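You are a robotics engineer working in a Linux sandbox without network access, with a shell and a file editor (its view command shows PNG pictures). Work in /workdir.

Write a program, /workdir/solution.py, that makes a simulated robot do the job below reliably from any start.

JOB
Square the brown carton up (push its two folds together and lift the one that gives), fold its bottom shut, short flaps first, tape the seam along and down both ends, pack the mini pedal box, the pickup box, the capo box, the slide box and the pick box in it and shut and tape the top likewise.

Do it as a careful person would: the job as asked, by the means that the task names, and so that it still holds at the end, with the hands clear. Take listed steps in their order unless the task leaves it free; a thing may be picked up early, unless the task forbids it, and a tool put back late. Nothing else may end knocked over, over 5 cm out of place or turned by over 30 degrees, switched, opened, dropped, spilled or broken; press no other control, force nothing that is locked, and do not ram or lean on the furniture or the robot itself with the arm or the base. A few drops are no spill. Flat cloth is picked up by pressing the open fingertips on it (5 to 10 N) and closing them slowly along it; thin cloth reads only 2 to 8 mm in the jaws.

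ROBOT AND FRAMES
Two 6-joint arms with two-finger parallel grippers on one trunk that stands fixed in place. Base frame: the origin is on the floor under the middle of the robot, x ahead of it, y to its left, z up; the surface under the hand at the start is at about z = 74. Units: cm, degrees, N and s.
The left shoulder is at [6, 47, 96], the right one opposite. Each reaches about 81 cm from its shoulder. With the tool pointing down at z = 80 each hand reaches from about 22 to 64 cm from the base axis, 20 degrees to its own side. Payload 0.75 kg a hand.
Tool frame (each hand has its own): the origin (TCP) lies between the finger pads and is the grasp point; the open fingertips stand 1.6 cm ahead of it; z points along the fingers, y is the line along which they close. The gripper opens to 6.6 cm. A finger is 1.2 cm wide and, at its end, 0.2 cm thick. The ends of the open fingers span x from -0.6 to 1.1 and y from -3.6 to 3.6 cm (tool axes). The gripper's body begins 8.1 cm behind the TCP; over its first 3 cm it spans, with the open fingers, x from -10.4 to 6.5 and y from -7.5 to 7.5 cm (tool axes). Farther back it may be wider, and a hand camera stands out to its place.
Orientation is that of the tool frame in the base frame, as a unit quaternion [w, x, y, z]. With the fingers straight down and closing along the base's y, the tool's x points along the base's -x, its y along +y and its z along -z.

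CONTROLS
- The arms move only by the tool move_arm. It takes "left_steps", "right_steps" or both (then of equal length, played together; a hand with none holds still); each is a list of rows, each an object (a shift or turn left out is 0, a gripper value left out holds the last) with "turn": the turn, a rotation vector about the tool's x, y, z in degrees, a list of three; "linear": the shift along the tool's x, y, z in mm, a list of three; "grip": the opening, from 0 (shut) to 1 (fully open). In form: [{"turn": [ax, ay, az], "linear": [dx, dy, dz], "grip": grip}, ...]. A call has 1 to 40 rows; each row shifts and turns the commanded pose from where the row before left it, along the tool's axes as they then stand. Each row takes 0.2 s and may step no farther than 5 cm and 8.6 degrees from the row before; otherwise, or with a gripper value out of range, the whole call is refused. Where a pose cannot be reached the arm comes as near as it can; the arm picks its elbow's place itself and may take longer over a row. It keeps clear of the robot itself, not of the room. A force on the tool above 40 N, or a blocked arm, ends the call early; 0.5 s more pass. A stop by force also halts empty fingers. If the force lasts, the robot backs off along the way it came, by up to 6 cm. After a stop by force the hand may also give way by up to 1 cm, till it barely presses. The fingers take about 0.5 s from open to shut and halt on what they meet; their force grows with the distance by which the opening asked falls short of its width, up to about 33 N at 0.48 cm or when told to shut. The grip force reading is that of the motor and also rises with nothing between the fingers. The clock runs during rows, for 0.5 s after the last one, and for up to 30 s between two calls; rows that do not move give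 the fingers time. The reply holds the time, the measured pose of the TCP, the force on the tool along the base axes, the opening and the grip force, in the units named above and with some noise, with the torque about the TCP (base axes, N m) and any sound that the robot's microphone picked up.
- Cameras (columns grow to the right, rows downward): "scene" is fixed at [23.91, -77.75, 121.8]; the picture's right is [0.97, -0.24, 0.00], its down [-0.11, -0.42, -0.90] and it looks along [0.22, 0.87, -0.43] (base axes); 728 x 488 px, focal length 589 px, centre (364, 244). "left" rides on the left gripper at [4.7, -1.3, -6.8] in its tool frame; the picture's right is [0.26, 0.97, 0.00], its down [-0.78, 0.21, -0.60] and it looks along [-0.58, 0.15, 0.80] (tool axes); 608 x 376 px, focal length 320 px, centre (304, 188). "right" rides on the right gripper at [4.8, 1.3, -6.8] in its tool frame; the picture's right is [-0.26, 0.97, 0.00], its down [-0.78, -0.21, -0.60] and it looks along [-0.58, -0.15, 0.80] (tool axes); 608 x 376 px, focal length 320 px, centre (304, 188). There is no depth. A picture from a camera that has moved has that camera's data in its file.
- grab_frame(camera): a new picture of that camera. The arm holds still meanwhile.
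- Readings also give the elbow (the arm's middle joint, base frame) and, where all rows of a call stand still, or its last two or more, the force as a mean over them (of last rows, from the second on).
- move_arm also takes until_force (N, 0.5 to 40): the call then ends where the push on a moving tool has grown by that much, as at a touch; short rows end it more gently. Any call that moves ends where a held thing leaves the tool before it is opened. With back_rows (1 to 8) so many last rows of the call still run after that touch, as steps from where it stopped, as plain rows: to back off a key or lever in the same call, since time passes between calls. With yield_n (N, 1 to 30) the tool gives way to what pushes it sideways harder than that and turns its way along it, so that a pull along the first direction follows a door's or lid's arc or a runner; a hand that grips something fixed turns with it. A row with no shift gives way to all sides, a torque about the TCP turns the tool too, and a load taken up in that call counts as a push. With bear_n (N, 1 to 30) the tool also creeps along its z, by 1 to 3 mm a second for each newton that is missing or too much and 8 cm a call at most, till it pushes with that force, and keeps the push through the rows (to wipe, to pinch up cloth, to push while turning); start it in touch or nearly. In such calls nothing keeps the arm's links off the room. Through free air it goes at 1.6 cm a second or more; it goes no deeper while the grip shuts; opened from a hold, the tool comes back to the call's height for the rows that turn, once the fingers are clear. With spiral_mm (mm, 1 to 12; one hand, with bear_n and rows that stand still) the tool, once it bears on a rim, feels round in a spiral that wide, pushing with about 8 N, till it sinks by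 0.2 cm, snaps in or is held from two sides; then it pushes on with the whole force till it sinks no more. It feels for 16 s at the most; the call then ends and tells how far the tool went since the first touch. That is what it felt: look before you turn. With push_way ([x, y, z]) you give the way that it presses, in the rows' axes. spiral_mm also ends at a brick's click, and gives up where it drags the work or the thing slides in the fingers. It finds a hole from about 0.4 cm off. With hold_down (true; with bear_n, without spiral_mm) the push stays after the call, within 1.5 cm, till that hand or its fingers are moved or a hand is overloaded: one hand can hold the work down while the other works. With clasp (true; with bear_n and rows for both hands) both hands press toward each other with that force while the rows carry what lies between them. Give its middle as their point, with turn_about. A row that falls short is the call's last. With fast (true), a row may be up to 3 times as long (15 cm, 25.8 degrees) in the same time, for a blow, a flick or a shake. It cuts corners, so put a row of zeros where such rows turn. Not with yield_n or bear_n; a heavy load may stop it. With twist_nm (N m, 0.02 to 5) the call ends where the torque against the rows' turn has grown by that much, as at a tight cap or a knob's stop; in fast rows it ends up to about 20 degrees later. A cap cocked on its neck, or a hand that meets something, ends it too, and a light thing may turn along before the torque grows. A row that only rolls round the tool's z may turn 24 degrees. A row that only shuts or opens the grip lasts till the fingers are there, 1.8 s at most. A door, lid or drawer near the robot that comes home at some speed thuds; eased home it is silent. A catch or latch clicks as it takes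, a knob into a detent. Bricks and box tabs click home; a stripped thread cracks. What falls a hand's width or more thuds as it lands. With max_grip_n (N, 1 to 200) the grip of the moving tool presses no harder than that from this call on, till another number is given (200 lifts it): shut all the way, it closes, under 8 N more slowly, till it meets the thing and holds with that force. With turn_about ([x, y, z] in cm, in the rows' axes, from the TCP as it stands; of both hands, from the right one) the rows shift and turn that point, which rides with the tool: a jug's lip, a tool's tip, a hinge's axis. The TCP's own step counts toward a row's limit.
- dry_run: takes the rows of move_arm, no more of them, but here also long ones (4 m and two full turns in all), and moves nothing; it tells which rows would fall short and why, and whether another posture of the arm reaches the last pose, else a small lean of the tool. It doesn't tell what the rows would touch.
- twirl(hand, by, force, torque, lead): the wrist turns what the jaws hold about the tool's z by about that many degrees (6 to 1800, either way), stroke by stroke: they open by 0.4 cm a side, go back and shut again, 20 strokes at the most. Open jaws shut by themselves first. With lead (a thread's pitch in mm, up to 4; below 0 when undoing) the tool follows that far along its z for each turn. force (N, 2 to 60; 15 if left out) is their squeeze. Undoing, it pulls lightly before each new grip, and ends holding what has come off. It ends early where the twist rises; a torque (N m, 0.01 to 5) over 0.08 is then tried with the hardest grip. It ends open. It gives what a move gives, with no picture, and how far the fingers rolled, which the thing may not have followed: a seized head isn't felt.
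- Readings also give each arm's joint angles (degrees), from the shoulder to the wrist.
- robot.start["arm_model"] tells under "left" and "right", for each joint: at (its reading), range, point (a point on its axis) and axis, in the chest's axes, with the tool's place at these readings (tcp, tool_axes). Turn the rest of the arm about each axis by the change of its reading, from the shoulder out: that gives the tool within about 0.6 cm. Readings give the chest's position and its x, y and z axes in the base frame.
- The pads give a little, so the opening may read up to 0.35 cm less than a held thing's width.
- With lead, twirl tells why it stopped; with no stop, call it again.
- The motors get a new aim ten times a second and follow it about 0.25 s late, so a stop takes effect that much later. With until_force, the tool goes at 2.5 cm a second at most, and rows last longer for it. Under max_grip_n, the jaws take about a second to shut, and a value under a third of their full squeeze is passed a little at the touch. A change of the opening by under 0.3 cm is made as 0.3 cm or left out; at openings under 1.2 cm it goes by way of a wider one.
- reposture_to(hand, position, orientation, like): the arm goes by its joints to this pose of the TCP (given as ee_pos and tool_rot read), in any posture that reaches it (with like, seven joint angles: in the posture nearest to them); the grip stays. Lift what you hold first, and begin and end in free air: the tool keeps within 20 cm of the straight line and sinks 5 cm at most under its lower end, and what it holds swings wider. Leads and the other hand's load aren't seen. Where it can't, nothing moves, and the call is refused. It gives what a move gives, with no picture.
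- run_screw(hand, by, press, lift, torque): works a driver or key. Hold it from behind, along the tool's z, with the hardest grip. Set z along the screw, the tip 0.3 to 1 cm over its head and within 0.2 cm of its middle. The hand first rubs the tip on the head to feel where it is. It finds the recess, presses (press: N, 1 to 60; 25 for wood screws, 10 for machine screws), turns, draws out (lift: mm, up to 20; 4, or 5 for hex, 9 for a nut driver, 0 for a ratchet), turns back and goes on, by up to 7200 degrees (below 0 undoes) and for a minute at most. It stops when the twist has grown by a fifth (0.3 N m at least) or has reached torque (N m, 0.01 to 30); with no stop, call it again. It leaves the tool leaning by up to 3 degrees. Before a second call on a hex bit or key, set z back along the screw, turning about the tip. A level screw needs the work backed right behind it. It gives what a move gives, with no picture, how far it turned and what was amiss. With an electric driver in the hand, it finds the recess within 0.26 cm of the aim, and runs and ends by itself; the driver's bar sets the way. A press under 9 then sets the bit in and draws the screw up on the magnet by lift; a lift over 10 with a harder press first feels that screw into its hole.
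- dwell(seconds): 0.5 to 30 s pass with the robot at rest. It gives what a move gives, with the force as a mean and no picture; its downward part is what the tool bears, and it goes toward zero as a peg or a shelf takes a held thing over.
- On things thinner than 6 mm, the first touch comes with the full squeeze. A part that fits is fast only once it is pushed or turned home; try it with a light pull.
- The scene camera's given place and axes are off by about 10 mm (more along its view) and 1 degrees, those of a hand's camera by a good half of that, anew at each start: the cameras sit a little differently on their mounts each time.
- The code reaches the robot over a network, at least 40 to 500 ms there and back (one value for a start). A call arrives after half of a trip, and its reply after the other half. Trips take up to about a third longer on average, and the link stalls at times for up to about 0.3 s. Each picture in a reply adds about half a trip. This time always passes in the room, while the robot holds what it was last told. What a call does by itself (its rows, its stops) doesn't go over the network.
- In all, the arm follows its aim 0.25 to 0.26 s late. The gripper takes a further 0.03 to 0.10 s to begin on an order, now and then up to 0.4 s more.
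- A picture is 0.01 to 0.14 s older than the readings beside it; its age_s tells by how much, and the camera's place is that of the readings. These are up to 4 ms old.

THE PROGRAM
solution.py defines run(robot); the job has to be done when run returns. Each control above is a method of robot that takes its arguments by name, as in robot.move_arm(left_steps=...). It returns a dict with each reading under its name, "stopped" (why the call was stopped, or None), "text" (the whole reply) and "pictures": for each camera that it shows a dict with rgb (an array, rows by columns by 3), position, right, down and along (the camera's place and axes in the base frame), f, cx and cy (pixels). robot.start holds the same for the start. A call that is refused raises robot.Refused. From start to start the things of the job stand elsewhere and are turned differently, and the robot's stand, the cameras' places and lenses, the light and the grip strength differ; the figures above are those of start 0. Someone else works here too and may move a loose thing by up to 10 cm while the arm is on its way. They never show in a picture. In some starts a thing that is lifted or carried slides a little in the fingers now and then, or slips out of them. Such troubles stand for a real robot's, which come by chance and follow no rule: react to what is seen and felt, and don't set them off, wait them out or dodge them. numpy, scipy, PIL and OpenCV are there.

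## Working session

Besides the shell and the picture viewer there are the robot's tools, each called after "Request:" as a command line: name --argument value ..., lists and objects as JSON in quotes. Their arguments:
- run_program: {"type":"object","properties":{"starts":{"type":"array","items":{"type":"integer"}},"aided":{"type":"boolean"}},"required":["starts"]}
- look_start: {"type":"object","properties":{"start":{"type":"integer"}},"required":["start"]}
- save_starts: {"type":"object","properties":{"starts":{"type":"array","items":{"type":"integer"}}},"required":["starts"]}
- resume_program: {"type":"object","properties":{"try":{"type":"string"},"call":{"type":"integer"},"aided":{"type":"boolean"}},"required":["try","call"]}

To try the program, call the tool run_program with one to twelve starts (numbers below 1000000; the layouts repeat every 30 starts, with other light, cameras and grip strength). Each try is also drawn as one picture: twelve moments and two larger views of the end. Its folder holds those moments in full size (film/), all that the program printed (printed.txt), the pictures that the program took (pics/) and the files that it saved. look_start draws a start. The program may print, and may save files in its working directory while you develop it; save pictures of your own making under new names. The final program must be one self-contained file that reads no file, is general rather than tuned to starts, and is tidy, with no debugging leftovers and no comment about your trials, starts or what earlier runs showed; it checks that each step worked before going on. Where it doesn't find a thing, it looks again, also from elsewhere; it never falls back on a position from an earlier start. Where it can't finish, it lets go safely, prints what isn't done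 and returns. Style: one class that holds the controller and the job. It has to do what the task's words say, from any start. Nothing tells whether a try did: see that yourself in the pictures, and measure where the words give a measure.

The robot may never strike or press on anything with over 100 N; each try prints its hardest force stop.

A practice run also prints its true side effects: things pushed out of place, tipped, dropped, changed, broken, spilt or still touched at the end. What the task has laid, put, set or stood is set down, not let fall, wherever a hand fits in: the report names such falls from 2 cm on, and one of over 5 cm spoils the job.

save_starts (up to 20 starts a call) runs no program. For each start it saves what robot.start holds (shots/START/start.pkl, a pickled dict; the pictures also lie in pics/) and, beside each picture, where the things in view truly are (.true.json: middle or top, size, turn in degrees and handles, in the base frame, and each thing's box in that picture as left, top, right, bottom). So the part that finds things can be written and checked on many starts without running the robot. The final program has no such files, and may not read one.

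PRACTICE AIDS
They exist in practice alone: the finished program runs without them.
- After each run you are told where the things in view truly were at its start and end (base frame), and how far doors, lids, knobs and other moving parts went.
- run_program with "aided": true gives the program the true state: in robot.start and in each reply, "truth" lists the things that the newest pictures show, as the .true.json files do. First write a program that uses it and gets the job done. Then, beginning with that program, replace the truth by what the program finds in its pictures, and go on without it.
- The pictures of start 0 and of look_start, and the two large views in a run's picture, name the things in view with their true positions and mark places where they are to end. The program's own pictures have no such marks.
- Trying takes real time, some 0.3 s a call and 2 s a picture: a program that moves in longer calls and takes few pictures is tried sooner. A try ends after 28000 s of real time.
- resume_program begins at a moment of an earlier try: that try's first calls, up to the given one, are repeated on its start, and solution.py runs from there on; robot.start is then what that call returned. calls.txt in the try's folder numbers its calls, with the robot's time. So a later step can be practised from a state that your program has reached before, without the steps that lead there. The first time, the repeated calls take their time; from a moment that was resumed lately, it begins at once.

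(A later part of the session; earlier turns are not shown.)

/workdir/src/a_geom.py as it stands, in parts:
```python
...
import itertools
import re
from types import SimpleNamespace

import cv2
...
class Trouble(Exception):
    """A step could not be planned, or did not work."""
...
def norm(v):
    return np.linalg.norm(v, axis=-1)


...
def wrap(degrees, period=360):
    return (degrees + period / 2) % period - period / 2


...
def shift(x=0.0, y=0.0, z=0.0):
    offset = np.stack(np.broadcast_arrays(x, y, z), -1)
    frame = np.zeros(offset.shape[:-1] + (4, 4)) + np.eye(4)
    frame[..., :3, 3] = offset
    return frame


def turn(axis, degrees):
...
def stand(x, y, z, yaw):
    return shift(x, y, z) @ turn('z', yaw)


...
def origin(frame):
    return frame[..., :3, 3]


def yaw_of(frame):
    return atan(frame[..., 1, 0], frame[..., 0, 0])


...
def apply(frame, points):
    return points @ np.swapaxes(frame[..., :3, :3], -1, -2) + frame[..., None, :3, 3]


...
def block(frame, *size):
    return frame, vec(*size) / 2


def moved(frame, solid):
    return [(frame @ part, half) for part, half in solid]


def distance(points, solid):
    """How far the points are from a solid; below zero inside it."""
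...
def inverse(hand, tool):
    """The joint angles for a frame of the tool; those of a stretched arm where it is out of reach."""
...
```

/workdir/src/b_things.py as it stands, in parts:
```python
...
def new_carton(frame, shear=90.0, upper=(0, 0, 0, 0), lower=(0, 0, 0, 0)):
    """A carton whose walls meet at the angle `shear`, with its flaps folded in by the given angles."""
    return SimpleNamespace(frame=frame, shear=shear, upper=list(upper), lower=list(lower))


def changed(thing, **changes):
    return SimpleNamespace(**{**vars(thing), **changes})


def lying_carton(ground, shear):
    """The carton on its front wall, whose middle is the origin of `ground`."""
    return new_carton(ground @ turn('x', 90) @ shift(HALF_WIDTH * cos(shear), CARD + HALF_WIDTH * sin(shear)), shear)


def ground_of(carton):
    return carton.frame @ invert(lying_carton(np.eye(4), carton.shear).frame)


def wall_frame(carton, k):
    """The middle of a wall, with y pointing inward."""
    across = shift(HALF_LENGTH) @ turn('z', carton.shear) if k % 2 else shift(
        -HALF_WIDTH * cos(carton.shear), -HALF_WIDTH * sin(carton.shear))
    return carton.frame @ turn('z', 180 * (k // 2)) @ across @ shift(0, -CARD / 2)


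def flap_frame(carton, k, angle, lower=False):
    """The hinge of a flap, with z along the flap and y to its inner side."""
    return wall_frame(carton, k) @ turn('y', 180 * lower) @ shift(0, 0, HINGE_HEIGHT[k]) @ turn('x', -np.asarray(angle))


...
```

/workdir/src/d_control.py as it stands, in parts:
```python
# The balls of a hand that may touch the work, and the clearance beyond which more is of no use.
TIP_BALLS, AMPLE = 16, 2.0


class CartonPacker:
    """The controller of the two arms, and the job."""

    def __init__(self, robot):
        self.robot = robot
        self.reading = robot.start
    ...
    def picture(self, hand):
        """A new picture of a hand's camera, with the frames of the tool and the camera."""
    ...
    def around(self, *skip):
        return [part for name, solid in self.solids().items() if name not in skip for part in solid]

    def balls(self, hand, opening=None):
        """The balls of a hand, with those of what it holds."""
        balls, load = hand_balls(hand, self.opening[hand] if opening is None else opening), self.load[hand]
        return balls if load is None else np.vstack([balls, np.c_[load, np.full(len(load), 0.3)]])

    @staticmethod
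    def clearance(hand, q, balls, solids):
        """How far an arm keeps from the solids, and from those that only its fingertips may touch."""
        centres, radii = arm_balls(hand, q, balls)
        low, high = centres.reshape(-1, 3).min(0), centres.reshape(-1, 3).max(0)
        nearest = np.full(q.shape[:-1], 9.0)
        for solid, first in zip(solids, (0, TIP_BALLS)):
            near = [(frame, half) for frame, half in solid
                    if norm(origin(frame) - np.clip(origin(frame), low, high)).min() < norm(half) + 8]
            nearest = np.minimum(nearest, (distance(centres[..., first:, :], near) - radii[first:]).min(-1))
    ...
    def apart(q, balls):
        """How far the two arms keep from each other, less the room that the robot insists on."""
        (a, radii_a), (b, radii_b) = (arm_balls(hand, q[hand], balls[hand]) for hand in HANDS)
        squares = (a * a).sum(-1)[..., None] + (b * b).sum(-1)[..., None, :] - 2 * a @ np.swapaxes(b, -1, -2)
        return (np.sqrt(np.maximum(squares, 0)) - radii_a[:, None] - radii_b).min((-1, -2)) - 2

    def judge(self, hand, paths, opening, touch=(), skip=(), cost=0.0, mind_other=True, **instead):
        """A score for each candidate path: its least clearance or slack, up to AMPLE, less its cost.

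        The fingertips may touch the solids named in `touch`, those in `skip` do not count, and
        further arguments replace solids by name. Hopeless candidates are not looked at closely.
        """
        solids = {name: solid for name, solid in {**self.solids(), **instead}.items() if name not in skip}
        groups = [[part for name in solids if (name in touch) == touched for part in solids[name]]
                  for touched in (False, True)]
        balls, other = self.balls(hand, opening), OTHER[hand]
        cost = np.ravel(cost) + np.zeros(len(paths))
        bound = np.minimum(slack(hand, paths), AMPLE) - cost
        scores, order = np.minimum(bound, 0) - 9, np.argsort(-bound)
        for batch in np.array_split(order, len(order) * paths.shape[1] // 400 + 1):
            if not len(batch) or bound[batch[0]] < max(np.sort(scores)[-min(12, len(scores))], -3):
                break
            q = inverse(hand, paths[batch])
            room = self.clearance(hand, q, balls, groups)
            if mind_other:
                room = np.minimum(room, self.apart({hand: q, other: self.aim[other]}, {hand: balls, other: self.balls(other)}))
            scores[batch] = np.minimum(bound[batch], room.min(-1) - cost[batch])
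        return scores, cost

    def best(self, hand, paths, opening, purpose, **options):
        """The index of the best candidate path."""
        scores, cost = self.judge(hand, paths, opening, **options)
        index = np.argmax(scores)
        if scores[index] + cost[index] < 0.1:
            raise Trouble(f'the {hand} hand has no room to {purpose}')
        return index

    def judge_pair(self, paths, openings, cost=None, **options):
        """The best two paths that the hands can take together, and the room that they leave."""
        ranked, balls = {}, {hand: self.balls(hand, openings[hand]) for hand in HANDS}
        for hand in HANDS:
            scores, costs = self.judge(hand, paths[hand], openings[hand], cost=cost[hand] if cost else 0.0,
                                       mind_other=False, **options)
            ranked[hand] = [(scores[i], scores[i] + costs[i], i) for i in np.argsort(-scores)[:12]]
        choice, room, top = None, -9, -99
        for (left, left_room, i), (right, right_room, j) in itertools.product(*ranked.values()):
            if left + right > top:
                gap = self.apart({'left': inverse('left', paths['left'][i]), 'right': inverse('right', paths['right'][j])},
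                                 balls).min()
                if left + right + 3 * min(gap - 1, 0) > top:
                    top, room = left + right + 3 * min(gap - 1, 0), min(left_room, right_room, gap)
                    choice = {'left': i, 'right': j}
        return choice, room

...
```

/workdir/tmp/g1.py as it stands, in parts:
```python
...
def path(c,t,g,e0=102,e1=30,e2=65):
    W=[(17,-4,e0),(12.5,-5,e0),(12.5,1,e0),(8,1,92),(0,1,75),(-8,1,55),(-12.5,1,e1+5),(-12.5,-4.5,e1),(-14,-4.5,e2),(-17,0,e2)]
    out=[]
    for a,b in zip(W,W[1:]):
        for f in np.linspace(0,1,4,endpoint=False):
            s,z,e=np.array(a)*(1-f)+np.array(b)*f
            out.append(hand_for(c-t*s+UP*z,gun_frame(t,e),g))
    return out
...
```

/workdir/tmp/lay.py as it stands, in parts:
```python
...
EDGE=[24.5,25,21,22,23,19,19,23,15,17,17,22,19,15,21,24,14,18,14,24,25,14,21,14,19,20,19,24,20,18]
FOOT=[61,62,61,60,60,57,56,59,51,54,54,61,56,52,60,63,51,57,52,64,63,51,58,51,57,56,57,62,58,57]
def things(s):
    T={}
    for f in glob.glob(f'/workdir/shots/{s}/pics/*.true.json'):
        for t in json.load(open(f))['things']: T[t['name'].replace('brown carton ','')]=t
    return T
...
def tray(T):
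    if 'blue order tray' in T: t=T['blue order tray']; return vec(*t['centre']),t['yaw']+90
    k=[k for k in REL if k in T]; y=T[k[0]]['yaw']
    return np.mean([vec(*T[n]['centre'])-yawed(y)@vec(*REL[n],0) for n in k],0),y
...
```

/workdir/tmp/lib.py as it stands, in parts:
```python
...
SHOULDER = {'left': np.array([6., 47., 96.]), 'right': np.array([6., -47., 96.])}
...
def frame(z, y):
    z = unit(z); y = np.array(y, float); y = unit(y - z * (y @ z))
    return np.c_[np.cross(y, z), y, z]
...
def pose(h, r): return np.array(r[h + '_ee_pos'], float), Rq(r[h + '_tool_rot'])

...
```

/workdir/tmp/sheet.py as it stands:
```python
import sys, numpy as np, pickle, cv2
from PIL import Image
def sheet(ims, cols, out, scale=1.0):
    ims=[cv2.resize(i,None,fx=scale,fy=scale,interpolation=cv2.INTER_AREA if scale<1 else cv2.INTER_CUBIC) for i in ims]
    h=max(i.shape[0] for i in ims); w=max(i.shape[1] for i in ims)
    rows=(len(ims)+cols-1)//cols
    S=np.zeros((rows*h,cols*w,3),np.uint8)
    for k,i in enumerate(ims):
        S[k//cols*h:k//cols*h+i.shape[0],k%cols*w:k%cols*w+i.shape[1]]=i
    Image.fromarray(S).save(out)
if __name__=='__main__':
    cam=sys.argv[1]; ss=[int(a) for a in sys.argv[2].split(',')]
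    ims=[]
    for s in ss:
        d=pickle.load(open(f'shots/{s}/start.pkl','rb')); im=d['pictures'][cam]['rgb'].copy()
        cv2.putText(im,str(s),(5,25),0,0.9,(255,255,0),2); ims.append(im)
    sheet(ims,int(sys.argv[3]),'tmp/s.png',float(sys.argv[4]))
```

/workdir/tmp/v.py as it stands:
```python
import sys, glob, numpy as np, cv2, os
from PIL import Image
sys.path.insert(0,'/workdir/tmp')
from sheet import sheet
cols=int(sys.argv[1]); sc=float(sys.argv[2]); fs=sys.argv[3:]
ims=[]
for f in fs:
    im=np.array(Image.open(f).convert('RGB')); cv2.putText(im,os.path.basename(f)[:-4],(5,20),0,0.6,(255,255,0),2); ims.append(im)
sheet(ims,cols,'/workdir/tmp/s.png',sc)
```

```bash
cd /workdir; python3 -c "
import json
t=json.load(open('shots/0/pics/000_scene.true.json')) if __import__('os').path.exists('shots/0/pics/000_scene.true.json') else None
import glob
print(glob.glob('shots/0/*'), glob.glob('shots/0/*/*'))
"; cat tmp/t.py | head -50; cat dev/s2.py; cat mk.sh; ls runs/043_start0; cat runs/043_start0/printed.txt | head -20
```

```text
['shots/0/start.pkl', 'shots/0/pics'] ['shots/0/pics/000_scene.png', 'shots/0/pics/000_left.json', 'shots/0/pics/000_left.png', 'shots/0/pics/000_scene.json', 'shots/0/pics/000_scene.true.json', 'shots/0/pics/000_right.true.json', 'shots/0/pics/000_right.png', 'shots/0/pics/000_left.true.json', 'shots/0/pics/000_right.json']
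import json,glob
from PIL import Image
for f in ('a_geom','c_vision'): exec(open(f'/workdir/src/{f}.py').read())
np.set_printoptions(precision=2,suppress=True,linewidth=200)
R={}
for f in glob.glob('shots/*/pics/*.true.json')+glob.glob('runs/041*/pics/000*.true.json'):
    cam=json.load(open(f.replace('.true',''))); rgb=np.array(Image.open(f.replace('.true.json','.png')).convert('RGB')); hsv=cv2.cvtColor(rgb.astype(np.float32)/255,cv2.COLOR_RGB2HSV)
    sh=SimpleNamespace(camera=read_camera(cam),focal=cam['f'],centre=vec(cam['cx'],cam['cy']))
    for t in json.load(open(f))['things']:
        if t['name'].endswith('box') or t['name'] in('blue order tray','brown carton left wall'):
            if not [k for k in t if 'box' in k]: continue
            l,tp,r,b=[int(v) for v in t[[k for k in t if 'box' in k][0]]]; w,h=r-l,b-tp
            if min(w,h)<14: continue
            p=hsv[tp+h//4:b-h//4,l+w//4:r-w//4].reshape(-1,3); p=p[p[:,2]>.2]
            if len(p)<30: continue
            if t['name'].endswith('box'): p=p[p[:,1]>=np.percentile(p[:,1],50)]
            p[:,0]=wrap(p[:,0]-130)+130; R.setdefault(t['name'],[]).append(np.median(p,0))
for k,v in R.items(): print(k,len(v),*np.percentile(v,[3,15,50,85,97],axis=0).T)
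def exp(d):
    # the left hand is shown to the right camera from six sides
    E = V(40,-20,104); look = V(0,1,-.25)
    import numpy as np
    cz = unit(look); cx = unit(np.cross(cz, UP)); Rc = np.c_[cx, np.cross(cz, cx), cz]
    pic = d.robot.start['pictures']['right']; p, Rt = pose('right', d.robot.start); cp = Rt.T @ (pic['position'] - p); cR = Rt.T @ camR(pic)
    best = None
    for roll in range(0, 360, 15):
        R = Rc @ Rz(np.radians(roll)) @ cR.T; P = E - R @ cp; a = ik('right', P, R)
        if a is not None and (a > LIM[:,0]+.1).all() and (a < LIM[:,1]-.1).all() and a[4] > .2 and (best is None or abs(a[5]) + abs(a[3]) < best[0]) and roll % 180 == 0: best = (abs(a[5]) + abs(a[3]), P, R, roll)
    print(best[3]); d.jgo(right=best[1:3], flip={'right': False}, quiet=True)
    for g in (0, 1):
        for y in ((180, 135, 90, 45, 0) if g == 0 else (0, 90, 180)):
            R = Rz(np.radians(y - 180)) @ np.diag([-1., 1, -1])
            try: d.jgo(left=(V(40, 10, 88), R), lgrip=g, flip={'left': False}, quiet=True, hold=3); d.pic('right'); d.pic('scene')
            except RuntimeError as e: print(y, e)
#!/bin/bash
cd /workdir; cat "$@" > solution.py; python3 -m py_compile solution.py
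calls.txt
film
film.png
log.pkl
p003r.png
p004s.png
p006r.png
p007s.png
p009r.png
p010s.png
p012r.png
p013s.png
p015r.png
p016s.png
p018r.png
p019s.png
p021r.png
p022s.png
p024r.png
p025s.png
pics
printed.txt
solution.py
states.pkl
180
```

```bash
cd /workdir; cat > tmp/t2.py <<'E'
import sys; sys.path.insert(0,'/workdir/tmp')
from lay import *
for s in range(30):
    T=things(s); tc,ty=tray(T); c=T.get('brown carton',{}); g=T.get('red tape gun',{})
    print(s,'edge',EDGE[s],'foot',FOOT[s],'tray',tc[:2],int(ty),'flat',c.get('centre',[0,0])[:2],c.get('yaw'),'gun',g.get('centre'),g.get('yaw'), [k for k in T if 'leaf' in k or 'instr' in k or 'card' in k])
print(things(0).keys())
print(things(0)['brown carton'], things(0)['right wall'], things(0)['front bottom flap'], things(0)['pick box'])
E
python3 tmp/t2.py; python3 - <<'E'
import pickle
d=pickle.load(open('/workdir/runs/041_start18/survey.pkl','rb'))
print(type(d), [type(x) for x in d] if not isinstance(d,dict) else d.keys())
E
```

```text
0 edge 24.5 foot 61 tray [53.6 20.2] -7 flat [43.8, -6.6] -98.0 gun None None []
1 edge 25 foot 62 tray [57.5 26.9] -14 flat [0, 0] None gun None None []
2 edge 21 foot 61 tray [47.9 23.8] -38 flat [40.0, -14.0] -90.0 gun None None []
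3 edge 22 foot 60 tray [49.8 25.5] 181 flat [46.4, -13.6] -95.0 gun None None []
4 edge 23 foot 60 tray [58.9 23.7] 96 flat [0, 0] None gun None None []
5 edge 19 foot 57 tray [42.4 23.3] 12 flat [0, 0] None gun None None []
6 edge 19 foot 56 tray [43.7 17.6] 190 flat [39.5, -16.4] -109.0 gun None None []
7 edge 23 foot 59 tray [46.5 21.1] -11 flat [42.1, -12.0] -101.0 gun None None []
8 edge 15 foot 51 tray [38.6 32.1] 76 flat [0, 0] None gun None None []
9 edge 17 foot 54 tray [43.  20.6] 74 flat [40.0, -14.0] -90.0 gun None None []
10 edge 17 foot 54 tray [37.2 25.5] 265 flat [38.6, -4.2] -89.0 gun None None []
11 edge 22 foot 61 tray [49.7 29.6] 168 flat [40.0, -9.0] -90.0 gun None None []
12 edge 19 foot 56 tray [47.2 13.2] 246 flat [42.4, -23.2] -91.0 gun None None []
13 edge 15 foot 52 tray [48.1 27.6] 72 flat [35.0, -14.0] -90.0 gun None None []
14 edge 21 foot 60 tray [56.5 22.6] 226 flat [45.0, -19.0] -90.0 gun None None []
15 edge 24 foot 63 tray [41.4 30.1] 76 flat [0, 0] None gun None None []
16 edge 14 foot 51 tray [40.8 18.4] -12 flat [0, 0] None gun None None ['carton leaflet']
17 edge 18 foot 57 tray [51.4 29.5] 222 flat [0, 0] None gun None None []
18 edge 14 foot 52 tray [42.4  7. ] 124 flat [0, 0] None gun None None []
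19 edge 24 foot 64 tray [51.7 26.2] -60 flat [39.0, -16.0] -82.0 gun None None []
20 edge 25 foot 63 tray [42.6 20.6] 98 flat [36.5, -13.8] -88.0 gun None None []
21 edge 14 foot 51 tray [45.1 28.1] 154 flat [0, 0] None gun None None ['carton leaflet']
22 edge 21 foot 58 tray [52.8 14. ] -124 flat [38.9, -19.7] -106.0 gun None None ['carton leaflet']
23 edge 14 foot 51 tray [39.6 24. ] 149 flat [35.0, -14.0] -90.0 gun None None []
24 edge 19 foot 57 tray [34.2 29.1] -91 flat [35.8, -1.5] -91.0 gun None None []
25 edge 20 foot 56 tray [38.8 25.2] 61 flat [40.0, -14.0] -90.0 gun None None []
26 edge 19 foot 57 tray [52.8 25.4] -19 flat [0, 0] None gun None None []
27 edge 24 foot 62 tray [43.6 24.7] 117 flat [0, 0] None gun None None []
28 edge 20 foot 58 tray [41.4 19.1] 216 flat [40.0, -19.0] -90.0 gun None None []
29 edge 18 foot 57 tray [49.3 31.4] 214 flat [40.0, -9.0] -90.0 gun None None []
dict_keys(['brown carton', 'mini pedal box', 'inside', 'pickup box', 'capo box', 'slide box', 'pick box', 'front bottom flap', 'left bottom flap', 'back bottom flap', 'left wall', 'back wall', 'right bottom flap', 'right wall', 'left top flap', 'front top flap'])
{'name': 'brown carton', 'centre': [43.8, -6.6, 74.2], 'size': [22.0, 10.1, 0.4], 'yaw': -98.0, 'tilt': 0, 'foot_top_z': [74.0, 74.3], 'box': [94, 22, 110, 118]} {'name': 'brown carton right wall', 'centre': [41.1, -25.5, 74.5], 'moves': 'turns', 'axis': [-0.99, 0.14, 0.0], 'pivot': [42.2, -17.5, 74.3], 'now': 2.0, 'shut_open': [90.0, 0.0]} {'name': 'brown carton front bottom flap', 'centre': [34.8, -5.3, 74.2], 'handles': [[32.1, -1.4, 74.2]], 'moves': 'turns', 'axis': [0.14, 0.99, 0.0], 'pivot': [38.8, -5.9, 74.2], 'now': 0.0, 'shut_open': [90.0, 0.0], 'box': [104, 0, 108, 22]} {'name': 'pick box', 'centre': [64.4, 15.5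, 75.4], 'size': [5.8, 3.6, 2.0], 'yaw': -6.0, 'tilt': 0, 'foot_top_z': [74.4, 76.4], 'box': [175, 213, 212, 256]}
<class 'dict'> dict_keys(['shots', 'truth', 'mount', 'start'])
```

Request:
save_starts --starts '[31,34,35,38,45,46]'

```text
shots/31: start.pkl, pics/000_scene.true.json, pics/000_right.true.json, pics/000_left.true.json
shots/34: start.pkl, pics/000_scene.true.json, pics/000_right.true.json, pics/000_left.true.json
shots/35: start.pkl, pics/000_scene.true.json, pics/000_right.true.json, pics/000_left.true.json
shots/38: start.pkl, pics/000_scene.true.json, pics/000_right.true.json, pics/000_left.true.json
shots/45: start.pkl, pics/000_scene.true.json, pics/000_right.true.json, pics/000_left.true.json
shots/46: start.pkl, pics/000_scene.true.json, pics/000_right.true.json, pics/000_left.true.json
```

```bash
cd /workdir; python3 - <<'E'
import sys; sys.path.insert(0,'/workdir/tmp')
from lay import *
for s in (1,31,4,34,5,35,8,38,15,45,16,46):
    T=things(s); print(s, json.load(open(f'shots/{s}/pics/000_scene.json'))['position'], len(T), T.get('pick box',{}).get('centre'), 'red tape gun' in T)
E
python3 tmp/v.py 3 0.6 shots/{1,4,5,8,15,16}/pics/000_scene.png; cat runs/041_start18/printed.txt | tail -5; ls runs/041_start18
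```

```text
1 [18.48, -74.95, 133.07] 15 [67.6, 20.8, 75.4] False
31 [3.16, -78.21, 106.95] 16 [67.6, 20.9, 75.4] False
4 [28.15, -87.14, 124.23] 16 [61.2, 35.3, 75.4] False
34 [15.78, -88.42, 113.44] 16 [61.2, 35.3, 75.4] False
5 [10.95, -74.27, 119.09] 16 [54.2, 22.3, 75.4] False
35 [15.36, -75.05, 120.19] 16 [54.2, 22.3, 75.4] False
8 [-28.64, -52.8, 122.24] 16 [45.6, 41.1, 75.4] False
38 [12.53, -76.82, 115.44] 16 [45.6, 41.1, 75.4] False
15 [8.39, -76.86, 106.17] 16 [48.4, 39.1, 75.4] False
45 [14.15, -77.92, 108.79] 16 [48.4, 39.1, 75.4] False
16 [14.23, -70.81, 147.42] 16 [51.2, 12.8, 75.4] False
46 [10.57, -87.38, 111.2] 16 [51.2, 12.8, 75.4] False
6940 6979 ['stopped', 'text', 'taken', 'truth', 'pictures']
calls.txt
film
film.png
pics
printed.txt
solution.py
survey.pkl
```

View /workdir/tmp/s.png

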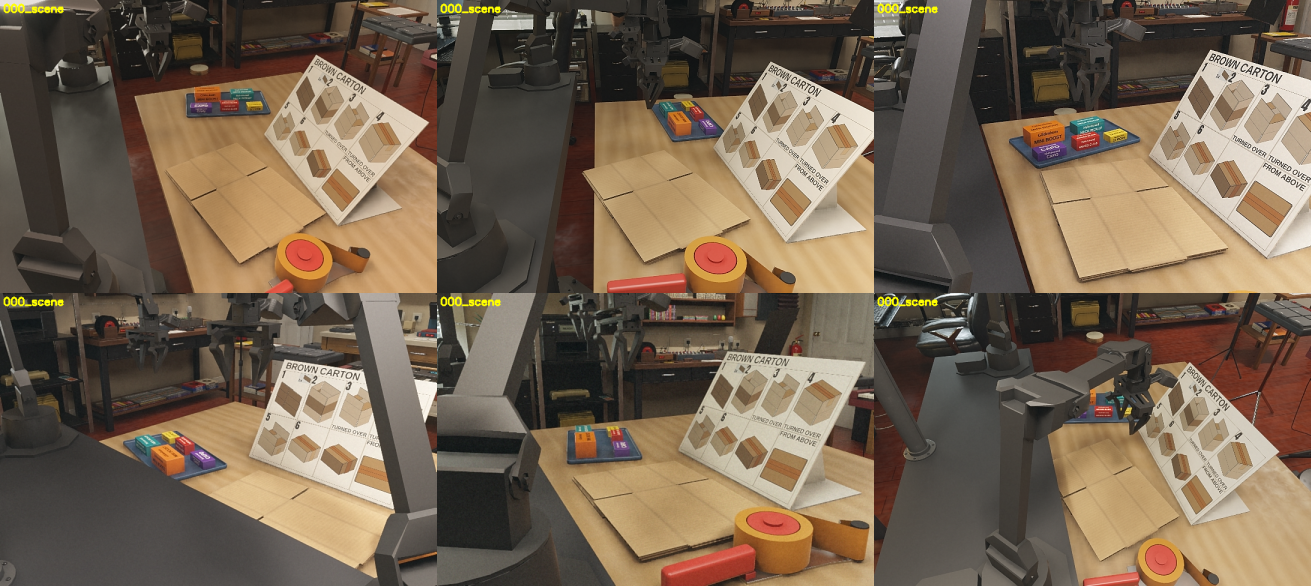

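Request:
save_starts --starts '[30,32,33,36,37,39,40,41,42,43,44,47,48,49,50,51,52,53,54,55]'

```text
shots/30: start.pkl, pics/000_scene.true.json, pics/000_right.true.json, pics/000_left.true.json
shots/32: start.pkl, pics/000_scene.true.json, pics/000_right.true.json, pics/000_left.true.json
shots/33: start.pkl, pics/000_scene.true.json, pics/000_right.true.json, pics/000_left.true.json
shots/36: start.pkl, pics/000_scene.true.json, pics/000_right.true.json, pics/000_left.true.json
shots/37: start.pkl, pics/000_scene.true.json, pics/000_right.true.json, pics/000_left.true.json
shots/39: start.pkl, pics/000_scene.true.json, pics/000_right.true.json, pics/000_left.true.json
shots/40: start.pkl, pics/000_scene.true.json, pics/000_right.true.json, pics/000_left.true.json
shots/41: start.pkl, pics/000_scene.true.json, pics/000_right.true.json, pics/000_left.true.json
shots/42: start.pkl, pics/000_scene.true.json, pics/000_right.true.json, pics/000_left.true.json
shots/43: start.pkl, pics/000_scene.true.json, pics/000_right.true.json, pics/000_left.true.json
shots/44: start.pkl, pics/000_scene.true.json, pics/000_right.true.json, pics/000_left.true.json
shots/47: start.pkl, pics/000_scene.true.json, pics/000_right.true.json, pics/000_left.true.json
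shots/48: start.pkl, pics/000_scene.true.json, pics/000_right.true.json, pics/000_left.true.json
shots/49: start.pkl, pics/000_scene.true.json, pics/000_right.true.json, pics/000_left.true.json
shots/50: start.pkl, pics/000_scene.true.json, pics/000_right.true.json, pics/000_left.true.json
shots/51: start.pkl, pics/000_scene.true.json, pics/000_right.true.json, pics/000_left.true.json
shots/52: start.pkl, pics/000_scene.true.json, pics/000_right.true.json, pics/000_left.true.json
shots/53: start.pkl, pics/000_scene.true.json, pics/000_right.true.json, pics/000_left.true.json
shots/54: start.pkl, pics/000_scene.true.json, pics/000_right.true.json, pics/000_left.true.json
shots/55: start.pkl, pics/000_scene.true.json, pics/000_right.true.json, pics/000_left.true.json
```

```bash
cd /workdir; python3 - <<'E'
import sys,os; sys.path.insert(0,'/workdir/tmp')
from lay import *
for s in range(30):
    T=things(s); T.update(things(s+30)); print(s, 'red tape gun' in T, 'carton leaflet' in T, end=' | ')
import pickle
d=pickle.load(open('/workdir/runs/041_start18/survey.pkl','rb'))
print(type(d['truth']), d['shots'][0].keys() if isinstance(d['shots'][0],dict) else vars(d['shots'][0]).keys())
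tr=d['truth']
for k,t in (tr.items() if isinstance(tr,dict) else [(t['name'],t) for t in tr]):
    if 'flap' not in k and 'wall' not in k: print(t)
E
cat runs/041_start18/solution.py | tail -40
```

```text
0 False False | 1 False False | 2 False True | 3 False False | 4 False False | 5 False False | 6 False False | 7 False False | 8 False False | 9 False False | 10 False False | 11 False False | 12 False False | 13 False True | 14 False False | 15 False False | 16 False True | 17 False False | 18 False True | 19 False False | 20 False False | 21 False True | 22 False True | 23 False False | 24 False False | 25 False False | 26 False False | 27 False False | 28 False False | 29 False False | <class 'list'> dict_keys(['hand', 'rgb', 'focal', 'centre', 'read_joints', 'opening', 'tool', 'eye', 'view'])
            poses = [forward(hand, q) for q in self.aim[hand] + (goal - self.aim[hand]) * shares]
            for (p, r), (p_next, r_next) in zip(poses, poses[1:]):
                size = max(np.linalg.norm(p_next - p) / step, np.degrees(np.linalg.norm(unspin(r.T @ r_next))) / turn)
                count = max(count, int(np.ceil(8 * size)))
        shares = np.arange(1, count + 1)[:, None] / count
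        return {hand: self.aim[hand] + (goal - self.aim[hand]) * shares for hand, goal in goals.items()}

    def picture(self, hand):
        """A new picture of a hand's camera, with the camera's true pose."""
        shot = self.robot.grab_frame(camera=hand)['pictures'][hand]
        eye, view = camera_pose(shot)
        rotation = view @ self.stated_mount[hand][1].T
        q = inverse(hand, (eye - rotation @ self.stated_mount[hand][0], rotation))
        coarse = read_joints(hand, self.reading)
        q = q if q is not None and np.abs(q - coarse).max() < 0.02 else coarse
        shot = SimpleNamespace(hand=hand, rgb=shot['rgb'], focal=shot['f'], centre=vec(shot['cx'], shot['cy']),
                               read_joints=q, opening=self.width(hand))
        self.place_camera(shot)
        return shot

    def place_camera(self, shot):
        position, rotation = shot.tool = forward(shot.hand, shot.read_joints + self.offset[shot.hand])
        eye, view = self.mount[shot.hand]
        shot.eye, shot.view = position + rotation @ eye, rotation @ view

import pickle, time
def run(robot):
    t0 = time.time(); log = []
    class Spy:
        start = robot.start
        def move_arm(s, **k): return robot.move_arm(**k)
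        def grab_frame(s, **k):
            o = robot.grab_frame(**k); log.append(o.get('truth')); s.keys = list(o); return o
    j = CartonPacker(Spy()); shots = []
    for pair in SURVEY:
        stop = j.play(j.joint_track(dict(zip(HANDS, np.radians(pair)))), rest=1, free=True)
        if stop: print(stop)
        shots += [j.picture(h) for h in HANDS]
    pickle.dump({'shots': shots, 'truth': log, 'mount': j.stated_mount, 'start': robot.start}, open('survey.pkl', 'wb'))
    print(round(t0 % 10000), round(time.time() % 10000), j.robot.keys)Traceback (most recent call last):
  File "<stdin>", line 9, in <module>
TypeError: list indices must be integers or slices, not str
```

```bash
cd /workdir; for r in runs/0{08,09,10,11,12,13,14,15,16,17,18,19,20,21,22}_start0; do if grep -q "rep(" $r/solution.py; then echo "== $r"; grep -v "^\[\|^ *[0-9]* t=" $r/printed.txt | cut -c1-170 | tail -14; fi; done 2>/dev/null | head -120
```

```text
== runs/019_start0
   down [-0.1 -0.2] z 0.38 F [-6, 0] 4.7 (2, 2.0, [43.8, -6.7, 74.5])
   squeeze [-0.6  0.3] z 0.3 F [-13, 10] 4.6 (2, 2.0, [44.0, -6.0, 74.5])
   lift [-0.6  0.6] z -0.24 F [-12, 8] -8.4 (1, 2.0, [44.0, -6.0, 75.1])
   28 [-0.6  0.5] z -0.18 F [1, 7] -7.9 (1, 2.0, [44.1, -6.0, 75.2])
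   34 [-0.7  0.4] z -0.11 F [-1, 7] -8.7 (1, 2.0, [44.1, -5.9, 75.3])
   40 [-0.7  0.3] z -0.06 F [-5, 5] -8.6 (1, 2.0, [44.1, -5.8, 75.4])
   more [-0.8  1.2] z -0.05 F [-6, 20] 3.0 (1, 2.0, [44.2, -5.8, 75.4])
   34 [-0.8  1.2] z -0.04 F [-11, 19] 2.4 (2, 8.1, [44.2, -5.8, 74.9])
   28 [-1.   0.9] z -0.03 F [-16, 15] 3.2 (1, 8.3, [44.3, -5.6, 74.8])
   22 [-1.1  0.9] z -0.03 F [-17, 16] 2.1 (2, 9.1, [44.3, -5.6, 74.6])
```

```bash
cd /workdir; ls runs/043_start0/pics | head -12; head -8 runs/043_start0/calls.txt | cut -c1-200; df -h /workdir | tail -1; du -sh runs; python3 - <<'E'
import pickle
d=pickle.load(open('/workdir/runs/041_start18/survey.pkl','rb'))
T={}
for l in d['truth']:
    for t in (l or []): T[t['name']]=t
for k,t in T.items():
    if 'flap' not in k and 'wall' not in k: print({a:b for a,b in t.items() if a!='box'})
print([len(l) for l in d['truth']], T['brown carton left wall'], T['brown carton back wall'])
E
sed -n 1,200p dev/dev2.py | grep -n "truth" | head
```

```text
000_left.json
000_left.png
000_right.json
000_right.png
000_scene.json
000_scene.png
004_right.json
004_right.png
005_scene.json
005_scene.png
007_right.json
007_right.png
1 6.7 s move_arm
2 9.3 s move_arm
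3 9.5 s grab_frame
4 9.9 s grab_frame
5 13.5 s move_arm
6 13.7 s grab_frame
7 14.1 s grab_frame
8 17.9 s move_arm
/dev/vda        252G  2.6G   79G   4% /
932M	runs
{'name': 'mini pedal box', 'centre': [41.1, -1.5, 76.6], 'size': [10.2, 5.2, 4.4], 'yaw': 124.0, 'tilt': 0, 'foot_top_z': [74.4, 78.8]}
{'name': 'brown carton inside', 'top': [27.5, -29.3, 82.3], 'size': [20.8, 14.8], 'yaw': -107.0}
{'name': 'pickup box', 'centre': [33.3, 10.1, 76.0], 'size': [9.2, 4.6, 3.2], 'yaw': 124.0, 'tilt': 0, 'foot_top_z': [74.4, 77.6]}
{'name': 'capo box', 'centre': [50.4, 1.1, 75.6], 'size': [8.0, 3.8, 2.4], 'yaw': 122.0, 'tilt': 0, 'foot_top_z': [74.4, 76.8]}
{'name': 'slide box', 'centre': [44.4, 10.1, 76.0], 'size': [7.0, 3.2, 3.2], 'yaw': 122.0, 'tilt': 0, 'foot_top_z': [74.4, 77.6]}
{'name': 'pick box', 'centre': [38.9, 18.3, 75.4], 'size': [5.8, 3.6, 2.0], 'yaw': 125.0, 'tilt': 0, 'foot_top_z': [74.4, 76.4]}
{'name': 'blue order tray', 'centre': [40.9, 7.1, 74.6], 'size': [19.0, 32.0, 1.2], 'yaw': 34.0, 'tilt': 0, 'foot_top_z': [74.0, 75.2]}
{'name': 'brown carton', 'centre': [31.7, -30.6, 74.2], 'size': [22.0, 10.1, 0.4], 'yaw': -107.0, 'tilt': 0, 'foot_top_z': [74.0, 74.3]}
{'name': 'carton leaflet', 'centre': [63.6, -35.1, 87.3], 'size': [42.0, 19.3, 26.5], 'yaw': -92.0, 'tilt': 0, 'foot_top_z': [74.0, 100.5]}
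[12, 12, 16, 16, 13, 13, 14, 14, 16, 16, 16, 16, 16, 16, 16, 16] {'name': 'brown carton left wall', 'centre': [32.6, -27.7, 74.8], 'moves': 'turns', 'axis': [-0.96, 0.29, 0.0], 'pivot': [30.3, -35.4, 74.9], 'now': 2.0, 'shut_open': [90.0, 0.0]} {'name': 'brown carton back wall', 'centre': [27.1, -45.9, 75.1], 'moves': 'turns', 'axis': [-0.96, 0.29, 0.0], 'pivot': [23.9, -56.4, 74.9], 'now': 178.0, 'shut_open': [90.0, 0.0]}
8:        s.robot = robot; s.r = robot.start; s.log = []; s.cal = cal; s.truth = {}; s.states = {}; s.ncall = 0; s.mem = {}
24:        if o.get('truth'): s.last_truth = o['truth']
25:        for t in o.get('truth', []): s.truth[t['name'].replace('brown carton ', '')] = t
126:        s.log.append({'kind': 'pic', 'n': s.ncall, 'cam': cam, 'pic': pic, 'C': C, 'R': R, 'at': {h: s.at(h) for h in HANDS}, 'truth': o.get('truth'), 'r': {k: v for k, v in s.r.items() if k != 'pictures'}})
129:        T = s.truth; c = T.get('brown carton', {})
```

```bash
cd /workdir
python3 - <<'E'
import re
p='/workdir/src/d_control.py'; s=open(p).read()
old=s[s.index("    def best(self, hand, paths"):s.index("    def judge_pair(")]
s=s.replace(old,'')
old=s[s.index("    def judge_pair("):s.index("    @staticmethod\n    def joint_track")]
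new='''    def weigh(self, moves, **options):
        """The best choice for the move of one hand, or for those of both together, and the room that it leaves."""
        ranked, paths = {}, {hand: move.pose(*move.choices, *move.course) for hand, move in moves.items()}
        for hand, move in moves.items():
            scores, costs = self.judge(hand, paths[hand], move.opening, cost=move.cost, mind_other=len(moves) == 1, **options)
            ranked[hand] = [(scores[i], scores[i] + costs[i], i) for i in np.argsort(-scores)[:SHORTLIST]]
        balls = {hand: self.balls(hand, move.opening) for hand, move in moves.items()}
        best = SimpleNamespace(score=-np.inf)
        for entries in itertools.product(*ranked.values()):
            scores, rooms, indices = zip(*entries)
            if sum(scores) > best.score:
                q = {hand: inverse(hand, paths[hand][i]) for hand, i in zip(moves, indices)}
                gap = self.apart(q, balls).min() if len(moves) == 2 else AMPLE
                score = sum(scores) + 3 * min(gap - 1, 0)
                if score > best.score:
                    best = SimpleNamespace(score=score, room=min(*rooms, gap), poses={
                        hand: partial(move.pose, *[column[i] for column in move.choices])
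                        for (hand, move), i in zip(moves.items(), indices)})
        return best

    def plan(self, purpose, *variants, **options):
        """For each hand, the function from points of its course to frames, in the best of the variants."""
        best = max((self.weigh(moves, **options) for moves in variants), key=lambda found: found.score)
        if best.room < 0.1:
            raise Trouble(f'there is no room to {purpose}')
        return best.poses

'''
s=s.replace(old,new)
s=s.replace("TIP_BALLS, AMPLE = 16, 2.0\n","""TIP_BALLS, AMPLE = 16, 2.0
SHORTLIST = 16


def Move(pose, choices, course, opening, cost=0.0):
    \"\"\"What a hand is to do: pose(*choices, *course) gives a path of tool frames for each choice.\"\"\"
    return SimpleNamespace(pose=pose, choices=choices, course=course, opening=opening, cost=cost)
""")
s=s.replace("np.sort(scores)[-min(12, len(scores))]","np.sort(scores)[-min(SHORTLIST, len(scores))]")
open(p,'w').write(s)
p='/workdir/src/a_geom.py'; s=open(p).read()
s=s.replace("import re\n","import re\nfrom functools import partial\n")
open(p,'w').write(s)
E
grep -n "Move\|SHORTLIST" src/d_control.py
```

```text
4:SHORTLIST = 16
7:def Move(pose, choices, course, opening, cost=0.0):
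191:            if not len(batch) or bound[batch[0]] < max(np.sort(scores)[-min(SHORTLIST, len(scores))], -3):
205:            ranked[hand] = [(scores[i], scores[i] + costs[i], i) for i in np.argsort(-scores)[:SHORTLIST]]
```

```bash
cd /workdir; cat > dev/truth.py <<'E'

# ---------------------------------------------------------------- practice only: truth -> state
WALLS = ('front', 'right', 'back', 'left')

def merge_truth(lists):
    return {t['name'].replace('brown carton ', ''): t for l in lists for t in (l or [])}

def half_turned(c):
    return changed(c, frame=c.frame @ turn('z', 180), upper=c.upper[2:] + c.upper[:2], lower=c.lower[2:] + c.lower[:2])

def over_turned(c):
    sw = lambda a: [a[2], a[1], a[0], a[3]]
    return changed(c, frame=c.frame @ turn('x', 180), shear=180 - c.shear, upper=sw(c.lower), lower=sw(c.upper))

def true_carton(T, like=None):
    sh = [T[k]['now'] for k in ('right wall', 'left wall') if k in T] + [180 - T[k]['now'] for k in ('back wall',) if k in T]
    shear = np.mean(sh) if sh else (like.shear if like else 2)
    c = new_carton(np.eye(4), shear, *[[T.get(f'{w} {e} flap', {}).get('now', np.nan) for w in WALLS] for e in ('bottom', 'top')])
    A, B = [], []
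    for k, w in enumerate(WALLS):
        n = w + ' wall' if k else 'brown carton'
        if n in T: A.append(origin(wall_frame(c, k))); B.append(T[n]['centre'])
        for lower, e in ((False, 'bottom'), (True, 'top')):
            n = f'{w} {e} flap'
            if n in T:
                F = flap_frame(c, k, T[n]['now'], lower); A += [origin(F @ shift(0, 0, FLAP / 2)), origin(F)]; B += [T[n]['centre'], T[n]['pivot']]
    if len(A) < 4: return None
    A, B = np.array(A), np.array(B); R = Rotation.align_vectors(B - B.mean(0), A - A.mean(0))[0].as_matrix()
    c.frame = np.eye(4); c.frame[:3, :3] = R; c.frame[:3, 3] = B.mean(0) - R @ A.mean(0)
    c.miss = np.abs(apply(c.frame, A) - B).max()
    if like is not None:
        c = max((c, half_turned(c), over_turned(c), half_turned(over_turned(c))), key=lambda x: np.trace(x.frame[:3, :3].T @ like.frame[:3, :3]))
    for k in range(4):
        if np.isnan(c.upper[k]): c.upper[k] = like.upper[k] if like else 0
        if np.isnan(c.lower[k]): c.lower[k] = like.lower[k] if like else 0
    return c

def true_frame(t): return stand(*t['centre'], t['yaw'])
def true_tray(t): return stand(*t['centre'][:2], TABLE, t['yaw'] + 90 * (t['size'][0] < t['size'][1]))
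def true_leaflet(t): return stand(*t['centre'][:2], TABLE, wrap(t['yaw'] + 90, 180)) @ shift(-t['size'][1] / 2)
def pose_text(f): return f'({f[0,3]:.1f},{f[1,3]:.1f},{f[2,3]:.1f},{yaw_of(f):.0f})'
def carton_text(c):
    return f'{pose_text(c.frame)} up{c.frame[2,2]:.2f} sh{c.shear:.0f} U{[round(a) for a in c.upper]} L{[round(a) for a in c.lower]}'
E
cat > dev/layouts.py <<'E'
import json, glob, os, pickle
EDGE=[24.5,25,21,22,23,19,19,23,15,17,17,22,19,15,21,24,14,18,14,24,25,14,21,14,19,20,19,24,20,18]
FOOT=[61,62,61,60,60,57,56,59,51,54,54,61,56,52,60,63,51,57,52,64,63,51,58,51,57,56,57,62,58,57]
def layout_truth(s):
    L = [json.load(open(f))['things'] for k in (s, s + 30, s + 60) for f in glob.glob(f'/workdir/shots/{k}/pics/*.true.json')]
    for f in glob.glob('/workdir/runs/*/survey.pkl'):
        if int(f.split('start')[1].split('/')[0]) % 30 == s:
            g = f.replace('survey.pkl', 'survey_truth.json')
            if not os.path.exists(g): json.dump(pickle.load(open(f, 'rb'))['truth'], open(g, 'w'))
    for f in glob.glob('/workdir/runs/*/survey_truth.json'):
        if int(f.split('start')[1].split('/')[0]) % 30 == s: L += json.load(open(f))
    return merge_truth(L)
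def layout(s):
    T = layout_truth(s); w = SimpleNamespace(); c = true_carton(T)
    g = ground_of(c); w.carton = lying_carton(stand(g[0, 3], g[1, 3], TABLE, yaw_of(g)), 2); g = ground_of(w.carton)
    w.boxes = {k: true_frame(T[k]) for k in BOXES if k in T}
    P = np.array([origin(f) for f in w.boxes.values()]); y = yaw_of(list(w.boxes.values())[0])
    w.tray = true_tray(T['blue order tray']) if 'blue order tray' in T else stand(*P.mean(0)[:2], TABLE, y)
    w.leaflet = true_leaflet(T['carton leaflet']) if 'carton leaflet' in T else stand(FOOT[s], -13, TABLE, 0)
    w.gun = true_frame(T['red tape gun']) if 'red tape gun' in T else g @ shift(27 + 6.3 + 1 + s * 3 % 8, 2, 2.9) @ turn('z', 90)
    w.table = (EDGE[s], 100, -85, 55); w.known = [k for k in ('blue order tray', 'carton leaflet', 'red tape gun') if k in T]
    return w
E
cat > tmp/t3.py <<'E'
for f in ('src/a_geom','src/b_things','dev/truth','dev/layouts'): exec(open(f'/workdir/{f}.py').read())
np.set_printoptions(precision=1,suppress=True,linewidth=200)
for s in range(30):
    w=layout(s); g=ground_of(w.carton); T=layout_truth(s)
    fold=apply(g,np.c_[np.full(11,-11.),np.linspace(-5,5,11),np.full(11,1.)])
    print(s,pose_text(g),'miss %.2f'%true_carton(T).miss,'box gap %.1f'%distance(fold,[block(f,*BOXES[k].size) for k,f in w.boxes.items()]).min(),'tray %.1f'%distance(fold,moved(w.tray,TRAY)).min(),'reach %.0f'%norm((fold[5]-SHOULDER['left'])[:2]),len(w.boxes),pose_text(w.leaflet),[k[-4:] for k in w.known])
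E
python3 tmp/t3.py
```

```text
0 (43.8,-6.7,74.0,-98) miss 0.08 box gap 11.5 tray 8.5 reach 58 5 (61.9,-13.4,74.0,0) ['tray', 'flet', ' gun']
1 (42.2,-12.5,74.0,-77) miss 0.07 box gap 24.4 tray 20.7 reach 59 5 (62.0,-13.0,74.0,0) []
2 (40.0,-14.0,74.0,-90) miss 0.06 box gap 16.5 tray 13.4 reach 60 5 (58.4,-16.0,74.0,0) ['tray', 'flet']
3 (46.4,-13.5,74.0,-95) miss 0.06 box gap 20.6 tray 18.0 reach 65 5 (60.0,-13.0,74.0,0) ['tray']
4 (37.7,-12.4,74.0,-70) miss 0.06 box gap 17.6 tray 14.5 reach 56 5 (60.0,-13.0,74.0,0) []
5 (41.8,-1.7,74.0,-94) miss 0.06 box gap 7.0 tray 3.1 reach 52 5 (57.0,-13.0,74.0,0) []
6 (39.5,-16.4,74.0,-109) miss 0.06 box gap 13.7 tray 11.2 reach 65 5 (56.0,-13.0,74.0,0) ['tray']
7 (42.1,-11.9,74.0,-101) miss 0.05 box gap 15.9 tray 12.8 reach 61 5 (59.0,-13.0,74.0,0) ['tray']
8 (35.0,-4.0,74.0,-90) miss 0.05 box gap 9.8 tray 8.0 reach 49 5 (51.0,-13.0,74.0,0) ['tray']
9 (40.0,-14.0,74.0,-90) miss 0.05 box gap 8.1 tray 6.1 reach 60 5 (54.0,-13.0,74.0,0) ['tray']
10 (38.6,-4.2,74.0,-89) miss 0.08 box gap 5.8 tray 2.0 reach 52 5 (57.1,-7.6,74.0,3) ['tray', 'flet', ' gun']
11 (40.0,-9.0,74.0,-90) miss 0.05 box gap 20.8 tray 18.5 reach 56 5 (61.0,-13.0,74.0,0) ['tray']
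12 (42.4,-23.2,74.0,-91) miss 0.06 box gap 12.3 tray 7.2 reach 70 5 (56.0,-13.0,74.0,0) ['tray']
13 (35.0,-14.0,74.0,-90) miss 0.06 box gap 17.5 tray 15.6 reach 58 5 (53.4,-16.0,74.0,0) ['tray', 'flet']
14 (45.0,-19.0,74.0,-90) miss 0.05 box gap 18.0 tray 12.7 reach 67 5 (60.0,-13.0,74.0,0) ['tray']
15 (40.0,-4.0,74.0,-90) miss 0.05 box gap 7.7 tray 5.5 reach 53 5 (63.0,-13.0,74.0,0) ['tray']
16 (30.1,-13.0,74.0,-74) miss 0.07 box gap 15.4 tray 11.7 reach 54 5 (52.1,-17.2,74.0,0) ['flet']
17 (40.0,-9.0,74.0,-90) miss 0.05 box gap 14.9 tray 9.8 reach 56 5 (57.0,-13.0,74.0,0) ['tray']
18 (31.7,-30.6,74.0,-107) miss 0.08 box gap 14.3 tray 10.3 reach 73 5 (54.0,-34.8,74.0,-2) ['tray', 'flet']
19 (39.0,-16.0,74.0,-82) miss 0.06 box gap 19.1 tray 15.0 reach 61 5 (64.0,-13.0,74.0,0) ['tray']
20 (36.5,-13.8,74.0,-88) miss 0.07 box gap 10.9 tray 7.0 reach 58 5 (63.6,-20.6,74.0,6) ['tray', 'flet', ' gun']
21 (34.0,-2.5,74.0,-78) miss 0.07 box gap 13.6 tray 11.1 reach 46 5 (52.1,-11.1,74.0,2) ['tray', 'flet']
22 (38.9,-19.7,74.0,-106) miss 0.08 box gap 11.5 tray 6.8 reach 67 5 (56.9,-32.2,74.0,-1) ['flet']
23 (35.0,-14.0,74.0,-90) miss 0.05 box gap 15.9 tray 13.4 reach 58 5 (51.0,-13.0,74.0,0) ['tray']
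24 (35.8,-1.5,74.0,-91) miss 0.08 box gap 5.3 tray 2.5 reach 48 5 (57.0,-13.0,74.0,0) []
25 (40.0,-14.0,74.0,-90) miss 0.06 box gap 12.6 tray 9.6 reach 60 5 (56.0,-13.0,74.0,0) ['tray']
26 (36.0,-10.3,74.0,-71) miss 0.08 box gap 22.0 tray 18.2 reach 54 5 (57.0,-13.0,74.0,0) []
27 (36.3,-15.2,74.0,-75) miss 0.08 box gap 14.5 tray 10.2 reach 58 5 (62.0,-13.0,74.0,0) ['tray']
28 (40.0,-19.0,74.0,-90) miss 0.05 box gap 14.8 tray 10.1 reach 65 5 (58.0,-13.0,74.0,0) ['tray']
29 (40.0,-9.0,74.0,-90) miss 0.05 box gap 17.3 tray 12.6 reach 56 5 (57.0,-13.0,74.0,0) ['tray']
```

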